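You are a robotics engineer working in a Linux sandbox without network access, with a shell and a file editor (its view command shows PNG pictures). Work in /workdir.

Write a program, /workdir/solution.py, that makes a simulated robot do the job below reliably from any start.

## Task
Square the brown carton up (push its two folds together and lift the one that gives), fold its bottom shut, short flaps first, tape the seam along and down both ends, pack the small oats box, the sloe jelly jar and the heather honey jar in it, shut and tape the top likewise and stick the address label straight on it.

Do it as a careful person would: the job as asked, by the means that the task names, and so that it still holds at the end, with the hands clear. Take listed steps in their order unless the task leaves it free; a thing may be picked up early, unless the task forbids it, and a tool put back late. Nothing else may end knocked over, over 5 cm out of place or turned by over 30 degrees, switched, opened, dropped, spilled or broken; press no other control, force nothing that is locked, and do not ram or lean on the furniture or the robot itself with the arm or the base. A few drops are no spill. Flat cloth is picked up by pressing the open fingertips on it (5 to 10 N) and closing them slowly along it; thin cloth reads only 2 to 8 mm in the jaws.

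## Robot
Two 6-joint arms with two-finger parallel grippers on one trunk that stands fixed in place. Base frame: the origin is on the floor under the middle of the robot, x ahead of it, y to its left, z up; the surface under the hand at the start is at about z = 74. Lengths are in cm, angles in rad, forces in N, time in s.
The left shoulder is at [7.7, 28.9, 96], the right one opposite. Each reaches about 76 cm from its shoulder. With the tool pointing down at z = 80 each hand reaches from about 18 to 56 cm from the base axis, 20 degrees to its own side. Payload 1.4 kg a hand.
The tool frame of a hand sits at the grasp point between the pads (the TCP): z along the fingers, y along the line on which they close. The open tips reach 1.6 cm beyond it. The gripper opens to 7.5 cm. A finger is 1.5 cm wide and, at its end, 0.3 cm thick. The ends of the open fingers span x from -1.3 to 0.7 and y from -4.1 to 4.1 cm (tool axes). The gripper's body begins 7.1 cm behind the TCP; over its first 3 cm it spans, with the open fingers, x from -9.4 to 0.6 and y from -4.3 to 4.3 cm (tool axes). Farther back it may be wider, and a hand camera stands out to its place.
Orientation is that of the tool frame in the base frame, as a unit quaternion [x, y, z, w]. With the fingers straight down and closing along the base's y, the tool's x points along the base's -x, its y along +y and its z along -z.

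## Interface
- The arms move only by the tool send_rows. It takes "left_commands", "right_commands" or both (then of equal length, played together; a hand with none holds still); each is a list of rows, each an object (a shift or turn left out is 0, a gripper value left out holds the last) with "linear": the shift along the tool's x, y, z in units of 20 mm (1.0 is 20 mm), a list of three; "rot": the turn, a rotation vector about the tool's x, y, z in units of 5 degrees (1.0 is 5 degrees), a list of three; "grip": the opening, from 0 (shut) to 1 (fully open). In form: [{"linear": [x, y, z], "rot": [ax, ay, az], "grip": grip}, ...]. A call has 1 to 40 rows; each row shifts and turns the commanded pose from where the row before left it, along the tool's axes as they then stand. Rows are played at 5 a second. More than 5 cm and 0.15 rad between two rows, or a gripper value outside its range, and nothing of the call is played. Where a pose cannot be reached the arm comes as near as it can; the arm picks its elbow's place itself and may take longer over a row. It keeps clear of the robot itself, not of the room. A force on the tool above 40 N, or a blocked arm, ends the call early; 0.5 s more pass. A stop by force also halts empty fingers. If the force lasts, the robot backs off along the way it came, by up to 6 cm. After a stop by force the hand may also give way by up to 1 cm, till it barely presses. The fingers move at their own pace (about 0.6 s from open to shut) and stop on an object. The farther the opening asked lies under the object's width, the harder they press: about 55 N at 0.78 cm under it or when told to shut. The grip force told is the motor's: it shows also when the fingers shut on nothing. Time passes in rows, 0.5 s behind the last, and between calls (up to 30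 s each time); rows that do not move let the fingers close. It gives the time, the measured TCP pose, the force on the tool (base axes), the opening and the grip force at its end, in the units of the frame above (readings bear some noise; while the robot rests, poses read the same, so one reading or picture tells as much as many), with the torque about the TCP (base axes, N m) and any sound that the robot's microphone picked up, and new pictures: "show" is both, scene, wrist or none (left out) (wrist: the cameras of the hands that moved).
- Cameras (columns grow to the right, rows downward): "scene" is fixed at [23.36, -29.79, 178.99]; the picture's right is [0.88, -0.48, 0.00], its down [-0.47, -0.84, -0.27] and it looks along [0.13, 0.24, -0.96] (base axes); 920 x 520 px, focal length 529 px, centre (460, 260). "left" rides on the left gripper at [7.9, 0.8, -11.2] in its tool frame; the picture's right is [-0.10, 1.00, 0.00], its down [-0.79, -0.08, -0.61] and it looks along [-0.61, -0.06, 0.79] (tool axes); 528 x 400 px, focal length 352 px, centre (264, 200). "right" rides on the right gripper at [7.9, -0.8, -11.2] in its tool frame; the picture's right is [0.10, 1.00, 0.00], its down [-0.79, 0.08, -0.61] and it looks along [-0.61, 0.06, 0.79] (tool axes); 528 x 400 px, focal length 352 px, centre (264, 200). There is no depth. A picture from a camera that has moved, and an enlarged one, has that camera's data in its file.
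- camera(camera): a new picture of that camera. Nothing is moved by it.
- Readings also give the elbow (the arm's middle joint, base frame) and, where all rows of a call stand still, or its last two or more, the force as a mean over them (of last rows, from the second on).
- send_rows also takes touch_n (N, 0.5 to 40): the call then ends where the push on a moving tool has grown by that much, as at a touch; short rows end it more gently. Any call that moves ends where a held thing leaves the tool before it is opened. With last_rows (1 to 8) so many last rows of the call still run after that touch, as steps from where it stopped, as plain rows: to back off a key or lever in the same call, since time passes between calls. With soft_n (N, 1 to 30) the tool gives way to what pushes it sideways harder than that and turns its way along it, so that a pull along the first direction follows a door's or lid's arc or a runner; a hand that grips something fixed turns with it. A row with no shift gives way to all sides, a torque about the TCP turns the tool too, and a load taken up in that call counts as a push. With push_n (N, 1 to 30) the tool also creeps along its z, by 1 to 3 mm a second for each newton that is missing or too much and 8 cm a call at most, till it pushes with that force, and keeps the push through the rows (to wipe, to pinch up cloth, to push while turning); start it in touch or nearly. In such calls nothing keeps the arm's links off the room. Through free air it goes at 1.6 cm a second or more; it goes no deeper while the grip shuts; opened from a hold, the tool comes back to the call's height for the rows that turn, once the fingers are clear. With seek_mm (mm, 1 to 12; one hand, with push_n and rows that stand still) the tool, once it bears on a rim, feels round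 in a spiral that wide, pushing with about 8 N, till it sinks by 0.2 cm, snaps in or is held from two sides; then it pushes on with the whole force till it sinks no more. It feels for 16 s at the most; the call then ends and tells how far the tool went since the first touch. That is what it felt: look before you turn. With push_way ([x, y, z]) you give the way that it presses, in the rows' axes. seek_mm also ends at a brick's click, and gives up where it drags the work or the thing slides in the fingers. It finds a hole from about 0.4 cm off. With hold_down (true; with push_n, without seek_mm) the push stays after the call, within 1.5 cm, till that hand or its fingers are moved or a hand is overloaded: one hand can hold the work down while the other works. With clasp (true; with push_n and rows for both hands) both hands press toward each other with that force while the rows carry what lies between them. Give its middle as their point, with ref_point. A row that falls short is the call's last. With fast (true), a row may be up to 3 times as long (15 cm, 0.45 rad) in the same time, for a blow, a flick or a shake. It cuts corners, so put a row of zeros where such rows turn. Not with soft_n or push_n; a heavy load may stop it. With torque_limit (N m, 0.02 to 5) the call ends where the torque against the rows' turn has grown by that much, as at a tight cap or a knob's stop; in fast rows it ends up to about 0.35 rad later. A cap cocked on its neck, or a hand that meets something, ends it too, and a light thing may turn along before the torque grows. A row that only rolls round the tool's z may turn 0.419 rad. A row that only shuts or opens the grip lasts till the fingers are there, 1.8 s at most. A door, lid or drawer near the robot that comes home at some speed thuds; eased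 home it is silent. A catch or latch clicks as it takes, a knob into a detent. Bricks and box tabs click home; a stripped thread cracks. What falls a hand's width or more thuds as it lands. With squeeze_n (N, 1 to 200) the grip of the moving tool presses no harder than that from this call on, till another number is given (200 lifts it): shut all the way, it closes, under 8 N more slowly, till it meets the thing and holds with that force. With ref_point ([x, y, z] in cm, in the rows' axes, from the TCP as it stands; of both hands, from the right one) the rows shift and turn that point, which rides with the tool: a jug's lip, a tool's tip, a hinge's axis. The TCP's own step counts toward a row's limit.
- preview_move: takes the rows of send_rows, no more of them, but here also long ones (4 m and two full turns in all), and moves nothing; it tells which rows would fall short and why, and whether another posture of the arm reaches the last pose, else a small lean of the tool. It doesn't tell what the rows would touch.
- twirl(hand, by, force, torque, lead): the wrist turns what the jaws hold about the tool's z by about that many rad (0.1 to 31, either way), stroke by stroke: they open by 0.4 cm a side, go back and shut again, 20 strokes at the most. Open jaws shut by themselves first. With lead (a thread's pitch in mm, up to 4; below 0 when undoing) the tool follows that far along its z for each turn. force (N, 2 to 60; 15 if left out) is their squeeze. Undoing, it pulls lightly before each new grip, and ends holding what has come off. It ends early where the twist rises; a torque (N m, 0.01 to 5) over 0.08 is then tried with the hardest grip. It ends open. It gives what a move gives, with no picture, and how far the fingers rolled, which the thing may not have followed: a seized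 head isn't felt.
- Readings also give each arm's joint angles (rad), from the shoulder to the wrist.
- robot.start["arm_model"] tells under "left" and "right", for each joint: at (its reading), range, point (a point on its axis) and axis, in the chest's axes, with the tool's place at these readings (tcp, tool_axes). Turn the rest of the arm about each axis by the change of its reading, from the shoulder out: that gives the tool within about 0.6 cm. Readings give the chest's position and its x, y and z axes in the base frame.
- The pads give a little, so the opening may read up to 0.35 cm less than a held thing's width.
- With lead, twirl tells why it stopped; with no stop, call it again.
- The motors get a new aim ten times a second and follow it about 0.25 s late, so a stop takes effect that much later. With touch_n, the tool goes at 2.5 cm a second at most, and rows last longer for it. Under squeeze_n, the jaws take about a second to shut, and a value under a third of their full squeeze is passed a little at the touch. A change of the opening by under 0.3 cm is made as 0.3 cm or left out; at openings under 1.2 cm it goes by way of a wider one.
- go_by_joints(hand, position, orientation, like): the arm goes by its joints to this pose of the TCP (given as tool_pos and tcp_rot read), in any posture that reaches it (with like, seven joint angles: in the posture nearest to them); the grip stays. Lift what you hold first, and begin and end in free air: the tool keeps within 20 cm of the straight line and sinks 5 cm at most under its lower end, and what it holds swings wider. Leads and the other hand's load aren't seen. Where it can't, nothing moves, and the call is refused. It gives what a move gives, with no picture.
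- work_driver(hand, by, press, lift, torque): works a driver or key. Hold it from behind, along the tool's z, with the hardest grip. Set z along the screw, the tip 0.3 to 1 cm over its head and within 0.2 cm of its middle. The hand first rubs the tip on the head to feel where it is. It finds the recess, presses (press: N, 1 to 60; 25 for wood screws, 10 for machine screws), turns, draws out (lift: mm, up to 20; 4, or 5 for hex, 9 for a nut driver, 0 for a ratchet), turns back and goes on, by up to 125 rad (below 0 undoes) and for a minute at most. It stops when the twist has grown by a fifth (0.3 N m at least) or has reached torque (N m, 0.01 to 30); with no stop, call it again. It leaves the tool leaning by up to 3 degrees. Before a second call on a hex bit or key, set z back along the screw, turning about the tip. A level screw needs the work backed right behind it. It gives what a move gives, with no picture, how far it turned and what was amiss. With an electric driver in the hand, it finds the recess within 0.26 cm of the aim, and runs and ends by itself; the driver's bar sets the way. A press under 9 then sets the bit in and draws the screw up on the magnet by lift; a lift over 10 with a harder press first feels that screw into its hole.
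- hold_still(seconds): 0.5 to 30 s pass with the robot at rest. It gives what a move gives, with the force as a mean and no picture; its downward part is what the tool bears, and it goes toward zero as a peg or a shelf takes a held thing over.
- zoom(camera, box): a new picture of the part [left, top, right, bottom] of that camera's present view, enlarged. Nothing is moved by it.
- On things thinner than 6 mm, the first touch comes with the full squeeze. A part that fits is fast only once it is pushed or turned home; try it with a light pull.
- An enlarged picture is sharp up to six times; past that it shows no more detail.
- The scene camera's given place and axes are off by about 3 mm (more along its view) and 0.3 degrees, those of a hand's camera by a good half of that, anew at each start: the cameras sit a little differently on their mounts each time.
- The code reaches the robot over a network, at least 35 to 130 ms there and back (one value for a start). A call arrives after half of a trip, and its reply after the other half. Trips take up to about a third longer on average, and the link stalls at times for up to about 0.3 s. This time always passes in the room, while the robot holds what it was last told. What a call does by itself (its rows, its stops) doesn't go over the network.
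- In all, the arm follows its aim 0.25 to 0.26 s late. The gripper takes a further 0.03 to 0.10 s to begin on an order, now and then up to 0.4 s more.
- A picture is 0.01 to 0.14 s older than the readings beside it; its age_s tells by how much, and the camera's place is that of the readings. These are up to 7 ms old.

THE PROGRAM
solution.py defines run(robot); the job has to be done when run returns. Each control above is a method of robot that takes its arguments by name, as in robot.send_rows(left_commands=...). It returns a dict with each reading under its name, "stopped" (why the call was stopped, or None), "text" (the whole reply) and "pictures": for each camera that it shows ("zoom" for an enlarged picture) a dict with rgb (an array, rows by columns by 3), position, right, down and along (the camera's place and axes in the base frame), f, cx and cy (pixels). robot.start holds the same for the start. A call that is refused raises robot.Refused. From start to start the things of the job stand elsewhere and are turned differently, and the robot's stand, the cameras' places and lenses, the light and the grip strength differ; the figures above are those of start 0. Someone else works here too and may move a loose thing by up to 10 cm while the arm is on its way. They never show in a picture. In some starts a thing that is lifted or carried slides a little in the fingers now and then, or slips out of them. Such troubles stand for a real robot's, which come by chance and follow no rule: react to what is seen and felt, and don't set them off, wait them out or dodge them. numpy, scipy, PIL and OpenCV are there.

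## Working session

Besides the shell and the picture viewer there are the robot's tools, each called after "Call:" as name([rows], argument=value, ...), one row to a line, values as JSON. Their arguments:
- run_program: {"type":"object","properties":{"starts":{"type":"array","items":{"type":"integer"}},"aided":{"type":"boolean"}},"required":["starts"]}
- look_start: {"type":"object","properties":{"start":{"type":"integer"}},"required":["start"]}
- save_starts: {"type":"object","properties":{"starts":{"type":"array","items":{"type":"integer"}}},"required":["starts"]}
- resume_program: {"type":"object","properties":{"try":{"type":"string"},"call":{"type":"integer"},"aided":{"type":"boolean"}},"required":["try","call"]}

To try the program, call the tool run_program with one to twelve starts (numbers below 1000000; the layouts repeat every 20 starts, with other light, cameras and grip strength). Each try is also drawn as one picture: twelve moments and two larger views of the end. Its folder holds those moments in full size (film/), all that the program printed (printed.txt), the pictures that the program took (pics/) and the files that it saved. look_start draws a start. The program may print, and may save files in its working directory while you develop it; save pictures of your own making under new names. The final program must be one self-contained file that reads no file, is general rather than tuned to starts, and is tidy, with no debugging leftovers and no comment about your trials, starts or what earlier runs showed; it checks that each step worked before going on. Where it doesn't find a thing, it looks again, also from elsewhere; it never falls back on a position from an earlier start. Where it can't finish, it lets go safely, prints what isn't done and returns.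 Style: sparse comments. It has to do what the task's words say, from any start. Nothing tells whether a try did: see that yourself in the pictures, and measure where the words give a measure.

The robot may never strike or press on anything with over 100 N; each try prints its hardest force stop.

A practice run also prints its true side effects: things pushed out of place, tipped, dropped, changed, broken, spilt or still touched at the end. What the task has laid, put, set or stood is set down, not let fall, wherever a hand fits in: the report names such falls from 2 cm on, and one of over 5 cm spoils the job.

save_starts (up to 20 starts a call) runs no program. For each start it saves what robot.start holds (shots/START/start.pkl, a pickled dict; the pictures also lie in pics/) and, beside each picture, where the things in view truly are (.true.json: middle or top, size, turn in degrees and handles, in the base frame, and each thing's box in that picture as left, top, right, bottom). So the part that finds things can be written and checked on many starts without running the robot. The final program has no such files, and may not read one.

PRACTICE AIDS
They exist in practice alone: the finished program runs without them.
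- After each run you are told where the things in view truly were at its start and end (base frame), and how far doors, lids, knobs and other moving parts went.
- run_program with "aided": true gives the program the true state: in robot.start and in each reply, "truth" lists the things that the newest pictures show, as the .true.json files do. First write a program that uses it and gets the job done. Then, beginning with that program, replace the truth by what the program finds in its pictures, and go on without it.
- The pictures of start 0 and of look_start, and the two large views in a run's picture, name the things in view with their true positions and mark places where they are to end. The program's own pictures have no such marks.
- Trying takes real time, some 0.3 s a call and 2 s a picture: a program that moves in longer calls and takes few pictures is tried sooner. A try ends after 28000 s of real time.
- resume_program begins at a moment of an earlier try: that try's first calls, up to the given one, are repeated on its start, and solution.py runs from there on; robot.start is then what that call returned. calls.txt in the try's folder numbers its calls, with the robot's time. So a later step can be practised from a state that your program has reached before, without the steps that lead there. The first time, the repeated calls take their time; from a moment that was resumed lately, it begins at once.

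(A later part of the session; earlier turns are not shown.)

```bash
cd /workdir/dev; cat s_look.py
```

```text
# ---------------------------------------------------------------- looking about

UNSEEN = [block(pose((55, -20, TABLE)), (80, 150, 20)), block(pose((75, -20, TABLE)), (50, 150, 56))]
HOME = vec(0.56, 0.3, 1.5, 1.31, 1.56, 0.56)
SKEW_SPREAD = np.r_[np.radians([0.7, 1, 1.3, 2, 1.2, 4]), 0.6, 0.6, 0.5]


def carried(pic, T):
    return {**pic, "position": apply(T, pic["position"]), **{key: T[:3, :3] @ pic[key] for key in ("right", "down", "along")}}


def skewed(hand, p):
    """Joint offsets p[:6], with the foot moved so that the tool at home is off by p[6:]."""
    moved = chain(hand, HOME, np.r_[p[:6], 0, 0, 0])[0] - chain(hand, HOME, AS_READ)[0]
    return np.r_[p[:6], p[6:] - moved[:3, 3]]


def vantages(hand, target, distances, slopes):
    """Poses, with their joint readings, that have the target in the free part of the hand's picture."""
    eye, camera = mount(hand)
    for slope, around, roll in itertools.product(np.radians(slopes), *[np.radians(np.arange(0, 360, 20))] * 2):
        back = heading(around) * math.cos(slope) + Z * math.sin(slope)
        R = axes(-back, x=heading(roll)) @ turn(X, -0.27) @ camera.T
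        for distance in distances:
            T = tip(target + distance * back, R, eye)
            q, room = solve(hand, T)
            if room > 0.12 and q[0] > -1.2:
                yield T, q


def hidden(eye, points, cloud):
    """The share of the points that the balls hide from this eye."""
    rays, centres = points - eye, cloud[:, :3] - eye
    along = rays @ centres.T / np.linalg.norm(rays, axis=1)[:, None]
    return ((centres ** 2).sum(1) - along ** 2 < (cloud[:, 3] + 1.5) ** 2).any(1).mean()


def varied(carton, x):
    rise = SHORT * (math.sin(x[3]) - math.sin(carton.angle)) * carton.b[2]
    return Carton(pose(carton.o + vec(x[0], x[1], rise), turn(Z, x[2]) @ carton.T[:3, :3]), x[3], zip(HINGE, x[4:]), carton.lower)


def track(views, guess, loose=2.0, shear=0.03, bend=0.15):
    """The carton as the views show it, the share of its outline that was met and its doubt in cm."""
    start = vec(0, 0, 0, guess.angle, *guess.flaps.values())
    x, doubt, share = fit(views, lambda x: varied(guess, x).panels().values(), start, [loose, loose, loose / 15, shear] + [bend] * 4, "brown",
                          (1.5 * loose, loose, 1.2, 0.7, 0.4))
    return varied(guess, x), share, max(doubt[:4] * (1, 1, 11, 7))


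def hunt(views, guess, count=4):
    """The places and turns on the table at which the most of this carton would be brown in the views."""
    points = np.unique((guess.cloud()[:, :3] - guess.o).round(), axis=0)[::2]
    places, found = guess.o + vec(*itertools.product(*[np.arange(-24, 25, 2)] * 2, [0])), []
    for k in np.radians(np.arange(-84, 91, 12)):
        p, score = places[:, None] + points @ turn(Z, k).T, 0
        for view in views:
            uv = np.nan_to_num(project(view.pic, p))
            score += (view.clear(uv, (p - view.eye) @ view.pic["along"]) * (view.read("brown", uv) - 0.6)).mean(1)
        found.append((score.max(), guess.but(pose(places[score.argmax()], turn(Z, k) @ guess.T[:3, :3]))))
    return [carton for _, carton in sorted(found, key=lambda f: -f[0])[:count]]


class Seer(Mover):
    def __init__(self, robot):
        super().__init__(robot)
        self.grey, self.places, self.rim, self.maybe, self.missed, self.slack = {}, {}, [], [], [], 0.03
        self.scene, self.lost = robot.start["pictures"]["scene"], {}

    def view(self, camera, box=None, pic=None):
        pic = pic or self.picture(camera, box)
        if camera not in self.grey:
            self.grey[camera] = table_colour([pic, self.robot.start["pictures"][camera]])
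        grown = lambda cloud, by: cloud + vec(0, 0, 0, by)
        hiding = np.vstack([grown(self.cloud(h)[:2 * len(FINGER)], 0.35) if h == camera else grown(self.cloud(h), 1.3) for h in SIDE])
        if camera in SIDE:
            pic = carried(pic, self.at(camera) @ inv(self.reading(camera)))
        view = View(pic, self.grey[camera], hiding)
        view.hide([BODY])
        view.hide(self.rim, 0, 99)
        view.hand = camera if camera in SIDE else None
        if view.hand:
            view.tool, view.q = self.at(camera), solve(camera, self.at(camera))[0]
            view.cover[300:] = 0
        return view

    def views_of(self, target, span, hands=SIDE):
        """An enlarged scene picture round the target, and one of each hand that has it before its camera."""
        views, size = [], vec(*self.scene["rgb"].shape[1::-1])
        middle = project(self.scene, target)
        half = size / size[1] * min(size[1], self.scene["f"] * span / ((target - self.scene["position"]) @ self.scene["along"])) / 2
        if (np.abs(middle - size / 2) < size / 2 + 10).all():
            middle = np.clip(middle, half, size - half)
            views.append(self.view("scene", [*(middle - half), *(middle + half)]))
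        for hand in hands:
            eye, camera = mount(hand)
            x, y, z = camera.T @ (apply(inv(self.at(hand)), target) - eye)
            if 8 < z < 60 and abs(x) < 0.75 * z + span / 8 and abs(y + 0.15 * z) < 0.42 * z + span / 8:
                views.append(self.view(hand))
        return views

    def vantage(self, hand, target, distances, price, other, slopes=(85, 70, 55, 42)):
        blocks = self.around() + (self.carton.blocks() if self.carton else [])
        variants = [(price(T, q), T) for T, q in vantages(hand, target, distances, slopes)]
        for _, T in sorted(variants, key=lambda v: v[0]):
            if margin(hand, T, blocks, self.width(hand), self.load[hand], other=other + vec(0, 0, 0, 3)) > 3:
                return T
        return self.at(hand)

    def watch(self, targets, distances, shown, hands=SIDE):
        """Takes the hands to where each sees its target and hides little of the `shown` points from the scene camera."""
        at = {h: self.at(h) for h in SIDE}
        for h in hands:
            here = solve(h, at[h])[0]
            price = lambda T, q: 4 * hidden(self.scene["position"], shown, balls(h, T)) + 0.25 * np.linalg.norm(q - here) - SIDE[h] * (T[1, 3] - targets[h][1]) / 60
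            at[h] = self.vantage(h, targets[h], distances, price, self.cloud(OTHER[h], at[OTHER[h]]))
        self.travel(**{h: at[h] for h in hands})

    def park(self, *hands, facing=None, clear=np.zeros((0, 4))):
        """Takes idle hands out of the way, to where they watch the carton, if need be from a given side."""
        carton, at = self.carton, {h: self.at(h) for h in SIDE}
        shown, work = carton.cloud()[::3, :3], np.array([[*carton.o[:2], TABLE + 20, 17]])
        for h in hands or SIDE:
            here = solve(h, at[h])[0]
            price = lambda T, q: (5 * hidden(self.scene["position"], shown, balls(h, T)) + 0.2 * np.linalg.norm(q - here) + 0.4 * abs(q[4] - 1.57)
                                  + max(0, 26 - SIDE[h] * (T[1, 3] - carton.o[1])) / 8 + max(0, 6 - between(balls(h, T), work)) / 2
                                  + (0 if facing is None else 8 * max(0, 0.7 - unit(apply(T, mount(h)[0]) - carton.o) @ facing)))
            at[h] = self.vantage(h, carton.o, (36, 44, 52), price, np.vstack([self.cloud(OTHER[h], at[OTHER[h]]), clear]), (62, 48, 35, 24))
        self.travel(**{h: at[h] for h in hands or SIDE})

    def glance(self, *guesses, loose=2.0, **spreads):
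        """The likeliest of these guesses at the carton, as seen from where the hands are; None if that is unclear."""
        guesses = guesses or [self.carton]
        self.views = self.views_of(guesses[0].o, 50)
        spreads = {"shear": self.slack, **spreads}
        found = [track(self.views, guess, loose, **spreads) for guess in guesses] if self.views else [(None, 0, 9)]
        carton, share, doubt = max(found, key=lambda f: f[1])
        self.report(carton, [f[1] for f in found], doubt)  #D
        return carton if share > 0.4 and doubt < 0.3 else None

    def look(self, *guesses, hands=SIDE, **spreads):
        """Finds the carton again, if need be from elsewhere and far from where it should be."""
        guesses = guesses or self.maybe or [self.carton]
        if guesses is self.maybe:
            spreads["loose"] = 3.0
        found = self.glance(*guesses, **spreads)
        self.carton = found or guesses[0]
        if not found and hands:
            self.park(*hands)
            found = self.glance(*guesses, **spreads)
        if not found:
            views = [self.view(camera) for camera in ("scene", *SIDE)]
            starts = [start for guess in guesses for start in hunt(views, guess)]
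            carton, share, doubt = max((track(views, start, **{**spreads, "loose": 3.0}) for start in starts), key=lambda f: f[1])
            print('   wide search', share, doubt)  #D
            found = self.glance(carton, **spreads) or (carton if share > 0.35 else None)
        if not found:
            raise Amiss("the carton is not where or as it should be")
        self.carton, self.maybe = found, []
        return found

    def approach(self, left=None, right=None, **how):
        """Travels to the carton, and makes sure that it still lies as it did."""
        self.travel(left, right, **how)
        before = self.carton
        seen = self.glance(loose=1.0, bend=0.05)
        if not seen and self.views and track(self.views, before, 0.3)[1] < 0.2:
            raise Amiss("the carton has been moved")
        if seen:
            self.carton = before.but(seen.T, seen.angle)
            if np.abs(self.carton.cloud() - before.cloud()).max() > 2.2:
                raise Amiss("the carton has been moved")

    def find(self, name, hand, near=None):
        """Looks for a thing where it was, and then everywhere. The hand's own camera has the last word."""
        layer, parts = LOOKS[name][:2]
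        near = self.places[name] if near is None else near
        target = vec(*near[:2], TABLE + 4)
        for k in range(4):
            if k:
                middle = target + 8 * heading(near[2]) * (name == "gun")
                self.watch({hand: middle}, (20 + 8 * k,), middle[None], [hand])
            views = self.views_of(target, 40, [hand]) if k < 2 else [self.view(camera) for camera in ("scene", *SIDE)]
            for view in views:
                view.hide([part for other, x in self.places.items() if other != name for part in lay(x, LOOKS[other][3])], 0)
                view.hide([part for part in self.carton.panels().values() if part[0][2, 3] > TABLE + 3], 0)
            x = spot(views, name, near if k < 2 else None) if views else None
            if x is not None:
                for own in [v for v in views if v.hand == hand and k == 0 and name != "label"]:
                    finer, doubt, share = fit([own], lambda x: lay(x, parts), x, (1, 1, 0.1), layer, (1.2, 0.7, 0.4))
                    x = finer if share > 0.4 else x
                self.report_thing(name, x, k)  #D
                return self.note(name, x)
        raise Failed(f"the {name} was not found again")

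    def note(self, name, x):
        self.places[name] = x
        self.things[name] = [block(frame, size, 2.4 if LOOKS[name][3] is JAR else 0) for frame, size in lay(x, LOOKS[name][3])]

    def calibrate(self, views, flat):
        """Looks at the flat carton from many postures, to learn how far the arms lie off their readings."""
        target, used = apply(on_table(flat), 7.5 * X), {h: [] for h in SIDE}
        for _ in range(5):
            at = {h: self.at(h) for h in SIDE}
            for h in SIDE:
                price = lambda T, q: 0.3 * np.linalg.norm(q - HOME) - min((np.linalg.norm((q - p) * (1.5, 1.5, 1.5, 1, 1, 0.6)) for p in used[h]), default=0)
                at[h] = self.vantage(h, target, (28, 36, 44), price, self.cloud(OTHER[h], at[OTHER[h]]))
                used[h].append(solve(h, at[h])[0])
            self.travel(**at)
            views += [self.view(h) for h in SIDE]
        self.watch({h: target for h in SIDE}, (40, 48), np.array([frame[:3, 3] for frame, _ in lying(flat, flat[2], 0).panels().values()]))
        views += self.views_of(target, 55)
        skew = lambda x, h: skewed(h, x[3:12] if h == "left" else x[12:])
        warp = lambda x, v: v.tool @ inv(chain(v.hand, v.q, skew(x, v.hand))[0]) if v.hand else np.eye(4)
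        x, doubt, share = fit(views, lambda x: lay(x, LOOKS["flat"][1]), np.r_[flat, np.zeros(18)], np.r_[1, 1, 0.1, SKEW_SPREAD, SKEW_SPREAD],
                              "brown", (6, 4, 3, 2, 1.2, 0.7, 0.4), warp=warp)
        print('   calibrated', share, np.degrees(x[3:9]).round(1), x[9:12], np.degrees(x[12:18]).round(1), x[18:])  #D
        for view in views:
            view.pic = carried(view.pic, inv(warp(x, view)))
            view.eye = view.pic["position"]
        aims = {h: as_read(h, self.aim[h]) for h in SIDE}
        SKEW.update({h: skew(x, h) for h in SIDE})
        self.aim = {h: as_true(h, aims[h]) for h in SIDE}
        return x[:3]

    def survey(self):
        self.things["unseen"] = UNSEEN
        table = vec(*itertools.product(range(25, 70, 8), range(-65, 30, 8), [TABLE]))
        rounds = [{"left": vec(x, left, TABLE), "right": vec(x, right, TABLE)} for x, left, right in ((42, 15, -60), (58, 5, -35), (30, 20, -55), (55, 25, -65))]
        views, flat = [], None
        for targets in rounds:
            self.watch(targets, (40, 48), table)
            views += [self.view(camera) for camera in ("scene", *SIDE)]
            flat = spot([v for v in views if not v.hand], "flat")
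            if flat is not None:
                break
        else:
            raise Failed("the flat carton was not found")
        flat = self.calibrate(views, flat)
        self.carton, fresh = lying(flat, flat[2], rad(2)), views
        for targets in rounds[1:] + [None]:
            for view in fresh:
                view.hide(lay(flat, LOOKS["flat"][1]) + [part for name, x in self.places.items() for part in lay(x, LOOKS[name][3])], 0.3)
            for name in ("leaflet", "label", "gun", *GOODS):
                x = None if name in self.places else spot(views, name, least=0.27 if targets and name in GOODS else 0.1)
                if x is not None:
                    self.note(name, x)
                    for view in views:
                        view.hide(lay(x, LOOKS[name][3]), 0.3)
            missing = [name for name in ("leaflet", "label", "gun", *GOODS) if name not in self.places]
            if not missing or not targets:
                break
            self.watch(targets, (32, 40), table)
            fresh = [self.view(camera) for camera in ("scene", *SIDE)]
            views = views + fresh
        if set(missing) - {"leaflet"}:
            raise Failed("not found: " + ", ".join(missing))
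        self.things["unseen"] = UNSEEN[1:] if missing else []
        near, left = table_edge(views, 0, np.arange(44, 11, -0.5)), table_edge(views, 1, np.arange(22, 60, 0.5))
        self.edge = near - 1.5 if near else 16.0
        self.rim = [(pose((self.edge + 0.7, y, TABLE - 2)), vec(3, 10, 4)) for y in range(-65, 40, 10)] if near else []
        self.end = left or max(self.places[name][1] for name in GOODS) + 3
```

```bash
cd /workdir/dev; cat s_open.py; cat s_main.py
```

```text
# ---------------------------------------------------------------- squaring the carton up

FACING, STILTS, UPRIGHT = rad(-77), 12.6, 5.45
NOTCHES = 0.74, 0.86, 0.62, 0.98, 0.7, 0.55, 0.8, 1.1
SHUT = dict.fromkeys(SIDE, 0)


def folds(flat):
    e, n = level(flat.a)
    front = flat.wall("front")[0] * [1, 1, 0] + TABLE * Z
    return front - LONG * e, front + (LONG + 2 * SHORT) * e, e, n


def swung(P, e, angle):
    """The right hand's pose once the fold that it pushes at P has swung up to this angle."""
    rise = lambda a: (2 * SHORT - min(1.5, (a - 2) / 40)) * (e * math.cos(rad(a)) + Z * math.sin(rad(a)))
    return tip(apply(P, TIP) + rise(angle) - rise(2), turn(np.cross(Z, e), rad(min(angle / 4, 12))) @ P[:3, :3])


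def opening_hands(flat, blocks, edge):
    """The room and the first pose of each hand, whose fingertips have to rest on the table."""
    A, C, e, n = folds(flat)
    lefts, rights = [], []
    for aside, s, lean in itertools.product((0, -3.3, 3.3), (-1, 1), (0.5, 0.36)):
        cost = abs(aside) / 8 + 2 * (0.5 - lean)
        L, R = (tip(p + aside * n + 0.5 * Z, axes(k * lean * e - Z, x=s * n)) for p, k in ((A - 2 * e, 1), (C + 2.5 * e, -1)))
        lefts.append((cost + max(0, edge + 2 - apply(L, TIP)[0]), [L, pose(1.5 * e) @ L, backed(L, 0, 6)]))
        rights.append((cost + max(0, edge + 2 - apply(R, TIP)[0]), [R, pose(-2.5 * e) @ swung(R, e, 55), pose(-2.5 * e) @ swung(R, e, 108)]))
    found = pick("left", lefts, blocks, 3.5, opening=0.5), pick("right", rights, blocks, 3.5, opening=1.5)
    return min(room - cost for room, (cost, _) in found), *(way[0] for _, (_, way) in found)


def best_place(carton, needs, effort):
    """Of the places to lay the carton, the one where the least of these measures of room is greatest."""
    here, angle, yaw = carton.wall("front")[0][:2], carton.angle, azimuth(carton.a)
    places = [(0.0, *here, yaw)]
    for x, y, k in itertools.product(np.arange(28, 58, 2.5), np.arange(-32.5, 1, 2.5), np.radians(np.arange(-108, -53, 9))):
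        places.append((effort + math.dist(here, (x, y)) / 30 + abs(wrap(k - yaw)), x, y, k))
    best = -99.0, carton
    for cost, x, y, k in sorted(places):
        room, place = 2.1, lying((x, y), k, angle) if cost else carton
        if room - cost <= best[0]:
            break
        for need in needs:
            if room - cost > best[0]:
                room = min(room, (found := need(place)), 1.05 + 0.3 * found)
        if room - cost > best[0]:
            best = room - cost, place
    print('   place', round(best[0], 1), best[1].wall('front')[0][:2], round(deg(azimuth(best[1].a))), best[1] is carton)  #D
    return best[1]


def laid(carton):
    return on_table((*carton.wall("front")[0][:2], azimuth(carton.a)))


def raising(carton, goal, tilt, roll, slant):
    """Poses and openings of the right hand as it takes the upper flap and stands the carton up on its far end, drawing that end in."""
    a, n = level(carton.a)
    edge = carton.wall("back")[0] + (HINGE["back"] + FLAP) * carton.u + BOARD / 2 * Z + 1 * a
    length, high = HINGE["back"] + FLAP + STILTS, edge[2] - TABLE
    start = edge + length * n - high * Z
    end = goal.wall("front")[0] * [1, 1, 0] + TABLE * Z + (start - carton.wall("front")[0]) @ a * goal.a
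    spin, peak = wrap(azimuth(goal.a) - azimuth(a)), deg(math.atan2(length - 4, high))

    def grasp(s, up, pitch, opening, deep=4.0, off=0.0, lift=0.0):
        a, n = level(turn(Z, s * spin) @ carton.a)
        up, pitch = rad(up), rad(pitch)
        at = start + s * (end - start) + (high * math.sin(up) - length * math.cos(up)) * n + (length * math.sin(up) + high * math.cos(up) + lift) * Z
        z, over = n * math.cos(pitch) - Z * math.sin(pitch), n * math.sin(pitch) + Z * math.cos(pitch)
        return tip(at + deep * z + (opening / 2 - off) * over, axes(z - math.tan(rad(slant)) * a, y=roll * over))
    openings = [min(OPENING, 4 * math.tan(rad(tilt * k)) + 0.9) for k in (1, 0.75, 0.5, 0.25, 0)]
    reach = [grasp(0, 0, tilt, OPENING, deep, 2.3) for deep in (-2.5, 1)]
    scoop = [grasp(k ** 3 / 640, tilt * k / 4, tilt, w) for k, w in enumerate(openings)]
    peak = max(peak, tilt + 2)
    lift = [grasp(0.3, peak, peak, 0, lift=1), grasp(1, peak, peak, 0, lift=1), grasp(1, peak + 4, peak + 2, 0, lift=-0.5),
            grasp(1, 76, 70, 0, lift=-0.5), grasp(1, 90, 80, 0, lift=-0.3)]
    return reach, scoop, lift


def raising_hand(carton, goal, blocks):
    variants = []
    for tilt, roll, slant in itertools.product((45, 55), (1, -1), (0, 20, -20)):
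        plan = raising(carton, goal, tilt, roll, slant)
        variants.append(((tilt - 45) / 30 + abs(slant) / 60, plan[0] + plan[1][::4] + plan[2][:2], plan))
    return pick("right", variants, blocks, opening=6.0)


class Opener(Seer):
    def fixed(self):
        return self.around(*GOODS)

    def site(self, x, y, suits=lambda place: True):
        """The nearest place where the carton has room to stand and turn."""
        grid = sorted(itertools.product(np.arange(self.edge + 8.5, 52, 0.5), np.arange(-38, 1, 0.5)), key=lambda p: math.dist(p, (x, y)))
        roomy = lambda p: clearance(vec((*p, TABLE + 6, 15.5), (*p, TABLE + 20, 15.5)), self.fixed()) > 0
        return vec(*next((p for p in grid if roomy(p) and suits(p)), grid[0]))

    def lying_room(self, place, blocks):
        """The robot's stand juts out over the table, low enough to stop the rising flaps."""
        return min(clearance(place.cloud(), blocks), clearance(place.cloud(), [STAND]) + 0.5, place.wall("front")[0][0] - self.edge - 6)

    def flat_spot(self, blocks, effort=1.1):
        """Where the flat carton leaves the hands room to open it."""
        return best_place(self.carton, [lambda c: self.lying_room(c, blocks) + 0.5, lambda c: opening_hands(c, blocks, self.edge)[0]], effort)

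    def raising_spot(self, tube, hands):
        """Where to these hands can take the opened carton, so that it can be stood up."""
        blocks, goal = self.around(), standing(self.bench, FACING, STILTS, tube.angle)
        carrying = lambda c: min(margin(h, laid(c) @ inv(laid(tube)) @ T, blocks) for h, way in hands.items() for T in way)
        return best_place(tube, [lambda c: self.lying_room(c, blocks), carrying, lambda c: raising_hand(c, goal, blocks)[0]], 0.6)

    def slide(self, hand, way, press, mend=0.0):
        """Fingertips pressed on a thing draw it along."""
        pull = 0.4 * press * (way[-1] - way[0])[:3, 3] / max(2, gap(way[0], way[-1])[0])
        self.go(hand, [backed(way[0], 0, 1), pushing(hand, way[0], -0.6 * press * Z)], speed=4)
        way = [backed(T, 0, max(0, -self.miss(hand, way[0])[2])) for T in way]
        show(self, 'pressed', (hand,))  #D
        self.go(hand, [pushing(hand, T, pull - press * Z) for T in way], speed=6)
        show(self, 'slid', (hand,))  #D
        self.shift(hand, np.clip(self.miss(hand, way[-1]), -mend, mend) * [1, 1, 0], speed=7)
        self.go(hand, [pushing(hand, self.at(hand), -2 * Z), ease(hand, backed(self.at(hand), 0, 5))], speed=8)

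    def drag(self, goal):
        start, end = laid(self.carton), laid(goal)
        places = [blend(start, pose(1.3 * unit(end[:3, 3] - start[:3, 3] + 1e-6)) @ end, s) for s in np.linspace(0, 1, 5)]
        variants = [(math.hypot(along - 7.5, aside) / 6 + abs(tilt) / 60, [T @ tip((along, aside, 1), turn(Z, rad(k)) @ turn(Y, rad(tilt)) @ DOWN) for T in places])
                    for along in (7.5, 4, 11) for aside in (0, -3.5, 3.5) for k in range(0, 360, 45) for tilt in (0, 15, -15, -30, -42)]
        room, (_, way) = pick("right", variants, self.around(), enough=4, opening=OPENING)
        print('   drag', round(room, 1), way[0][:3,2].round(2), goal.wall('front')[0][:2], round(deg(azimuth(goal.a))))  #D
        self.park("left")
        self.approach(right=backed(way[0], 0, 4), grips={"right": OPENING})
        self.slide("right", way, 8, mend=2.0)
        self.carton = goal
        self.park()
        self.look(loose=3.0, bend=0.01)

    def push_open(self, notch):
        """On each hand one fingertip rests on the table, which sets the other one's corner at the height of the notch in its fold.
        Both push, and the right one lifts."""
        A, C, e, n = folds(self.carton)
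        _, L, R = opening_hands(self.carton, self.around(), self.edge)
        gauge = lambda T, height: height / abs(T[2, 1]) - 0.65
        self.approach(left=backed(L, 0, 5), right=backed(R, 0, 5), grips={"left": gauge(L, 0.35), "right": gauge(R, notch)}, squeeze_n=200)
        self.move(left=[backed(L, 0, 0.8), pushing("left", backed(L, 0, -0.3), -4 * Z)], right=[backed(R, 0, 0.8), pushing("right", backed(R, 0, -0.3), -4 * Z)], speed=4)
        along = lambda hand: apply(self.at(hand), TIP) @ e
        span = lambda: along("right") - along("left")
        L, R = (pose(way * e + (self.at(h)[2, 3] - T[2, 3]) * Z) @ T for h, T, way in (("left", L, 1.5), ("right", R, -2.2)))
        show(self, 'table')  #D
        for force in (3, 7):
            self.move(left=pushing("left", L, force * e - (3 + force) * Z), right=pushing("right", R, -force * e - 4 * Z), speed=5)
            L, R = (pose((along(h) - apply(T, TIP) @ e) * e) @ T for h, T in (("left", L), ("right", R)))
            print('   touch', round(span(), 1), apply(self.at('right'), TIP), apply(self.at('left'), TIP))  #D
        before, low = span(), self.at("right")[2, 3]

        def press(steps, moves=None):
            line = lambda a: unit(2 * LONG * e + 2 * SHORT * (e * math.cos(rad(a)) + Z * math.sin(rad(a))))
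            steps = list(zip(steps, moves or [np.eye(4)] * len(steps)))
            self.move(left=[pushing("left", D @ L, D[:3, :3] @ (F * e - (F - 1 if F < 5 else 4 + 0.6 * F) * Z)) for (a, F), D in steps], speed=7,
                      right=[pushing("right", D @ swung(R, e, a), -F * D[:3, :3] @ line(a)) for (a, F), D in steps])
            print('   open', round(before - span(), 1), apply(self.at('right'), TIP), apply(self.at('left'), TIP))  #D
        press([(0, 11), (4, 16), (10, 21), (18, 21), (28, 16), (42, 11)])
        tube, moved = lying(apply(L, TIP) + (LONG + 0.5) * e + ((A - apply(L, TIP)) @ n) * n, azimuth(e), rad(42)), np.eye(4)
        rise = self.at("right")[2, 3] - low
        if rise > 4.5 and before - span() < 8.8:
            press([(55, 8), (68, 5.5), (90, 4), (108, 3)])
            goal = self.raising_spot(tube, {"left": [L, backed(L, 3, 3)], "right": [swung(R, e, 108)]})
            moves = [blend(laid(tube), laid(goal), s) @ inv(laid(tube)) for s in np.linspace(0, 1, 6)]
            if goal is not tube:
                press([(105, 3.2)] * 6, moves)
            tube, moved = goal, moves[-1]
        P, e = self.at("right"), tube.a
        self.move(left=[moved @ backed(L, 1, 1.5), moved @ backed(L, 3, 5)], right=[ease("right", pose(d * e + up * Z) @ P) for d, up in ((7, 2.5), (15, 3))], speed=10)
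        self.carton = tube
        self.park()
        self.look(*(lying(tube.wall("front")[0], azimuth(e), rad(a)) for a in (42, 20, 2, 65)), loose=3.0, shear=0.2, bend=0.02)

    def stand_up(self, goal):
        """The jaws close lightly while the flap turns into line with them, or the carton would slide away."""
        before = self.carton
        room, (_, _, (reach, scoop, lift)) = raising_hand(before, goal, self.around())
        print('   stand room', round(room, 1))  #D
        self.park("left", clear=np.vstack([goal.cloud(), *(balls("right", T) for T in reach + lift)]))
        self.approach(right=reach[0], grips={"right": OPENING})
        self.go("right", [reach[1], scoop[0]], speed=8)
        if PEEK: self.peek()  #D
        self.jaws("right", 0, squeeze_n=6)
        self.go("right", scoop[1:], speed=5)
        self.nip("right")
        show(self, 'pinch', ('right',))  #D
        self.maybe = [goal, before]
        self.go("right", [ease("right", T) for T in lift], speed=8)
        self.carton = goal
        self.let_go("right", opening=5)
        self.park("right")

    def nip(self, *hands):
        self.play({h: [self.aim[h]] * 3 for h in hands}, dict.fromkeys(hands, 0), squeeze_n=25)
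        if not all(0.12 < self.width(h) < 0.9 for h in hands):
            print('   ! pinch width', [self.width(h) for h in hands])  #D
            raise Amiss("the fingers do not hold one flap")

    def let_go(self, *hands, opening=3.0):
        self.play({h: [self.at(h)] * 2 for h in hands}, dict.fromkeys(hands, opening))
        self.move(**{h: ease(h, backed(self.aim[h], 4.5)) for h in hands}, speed=10)


def run(robot):
    job = Job(robot)
    steps = job.steps()
    for k, (what, *step) in enumerate(steps):
        try:
            job.attempt(*step)
        except (Failed, robot.Refused) as error:
            print(f"Could not {what}: {error}.")
            print("Not done:", "; ".join(step[0] for step in steps[k:]))
            return job.recover()
    print("Done.")
```

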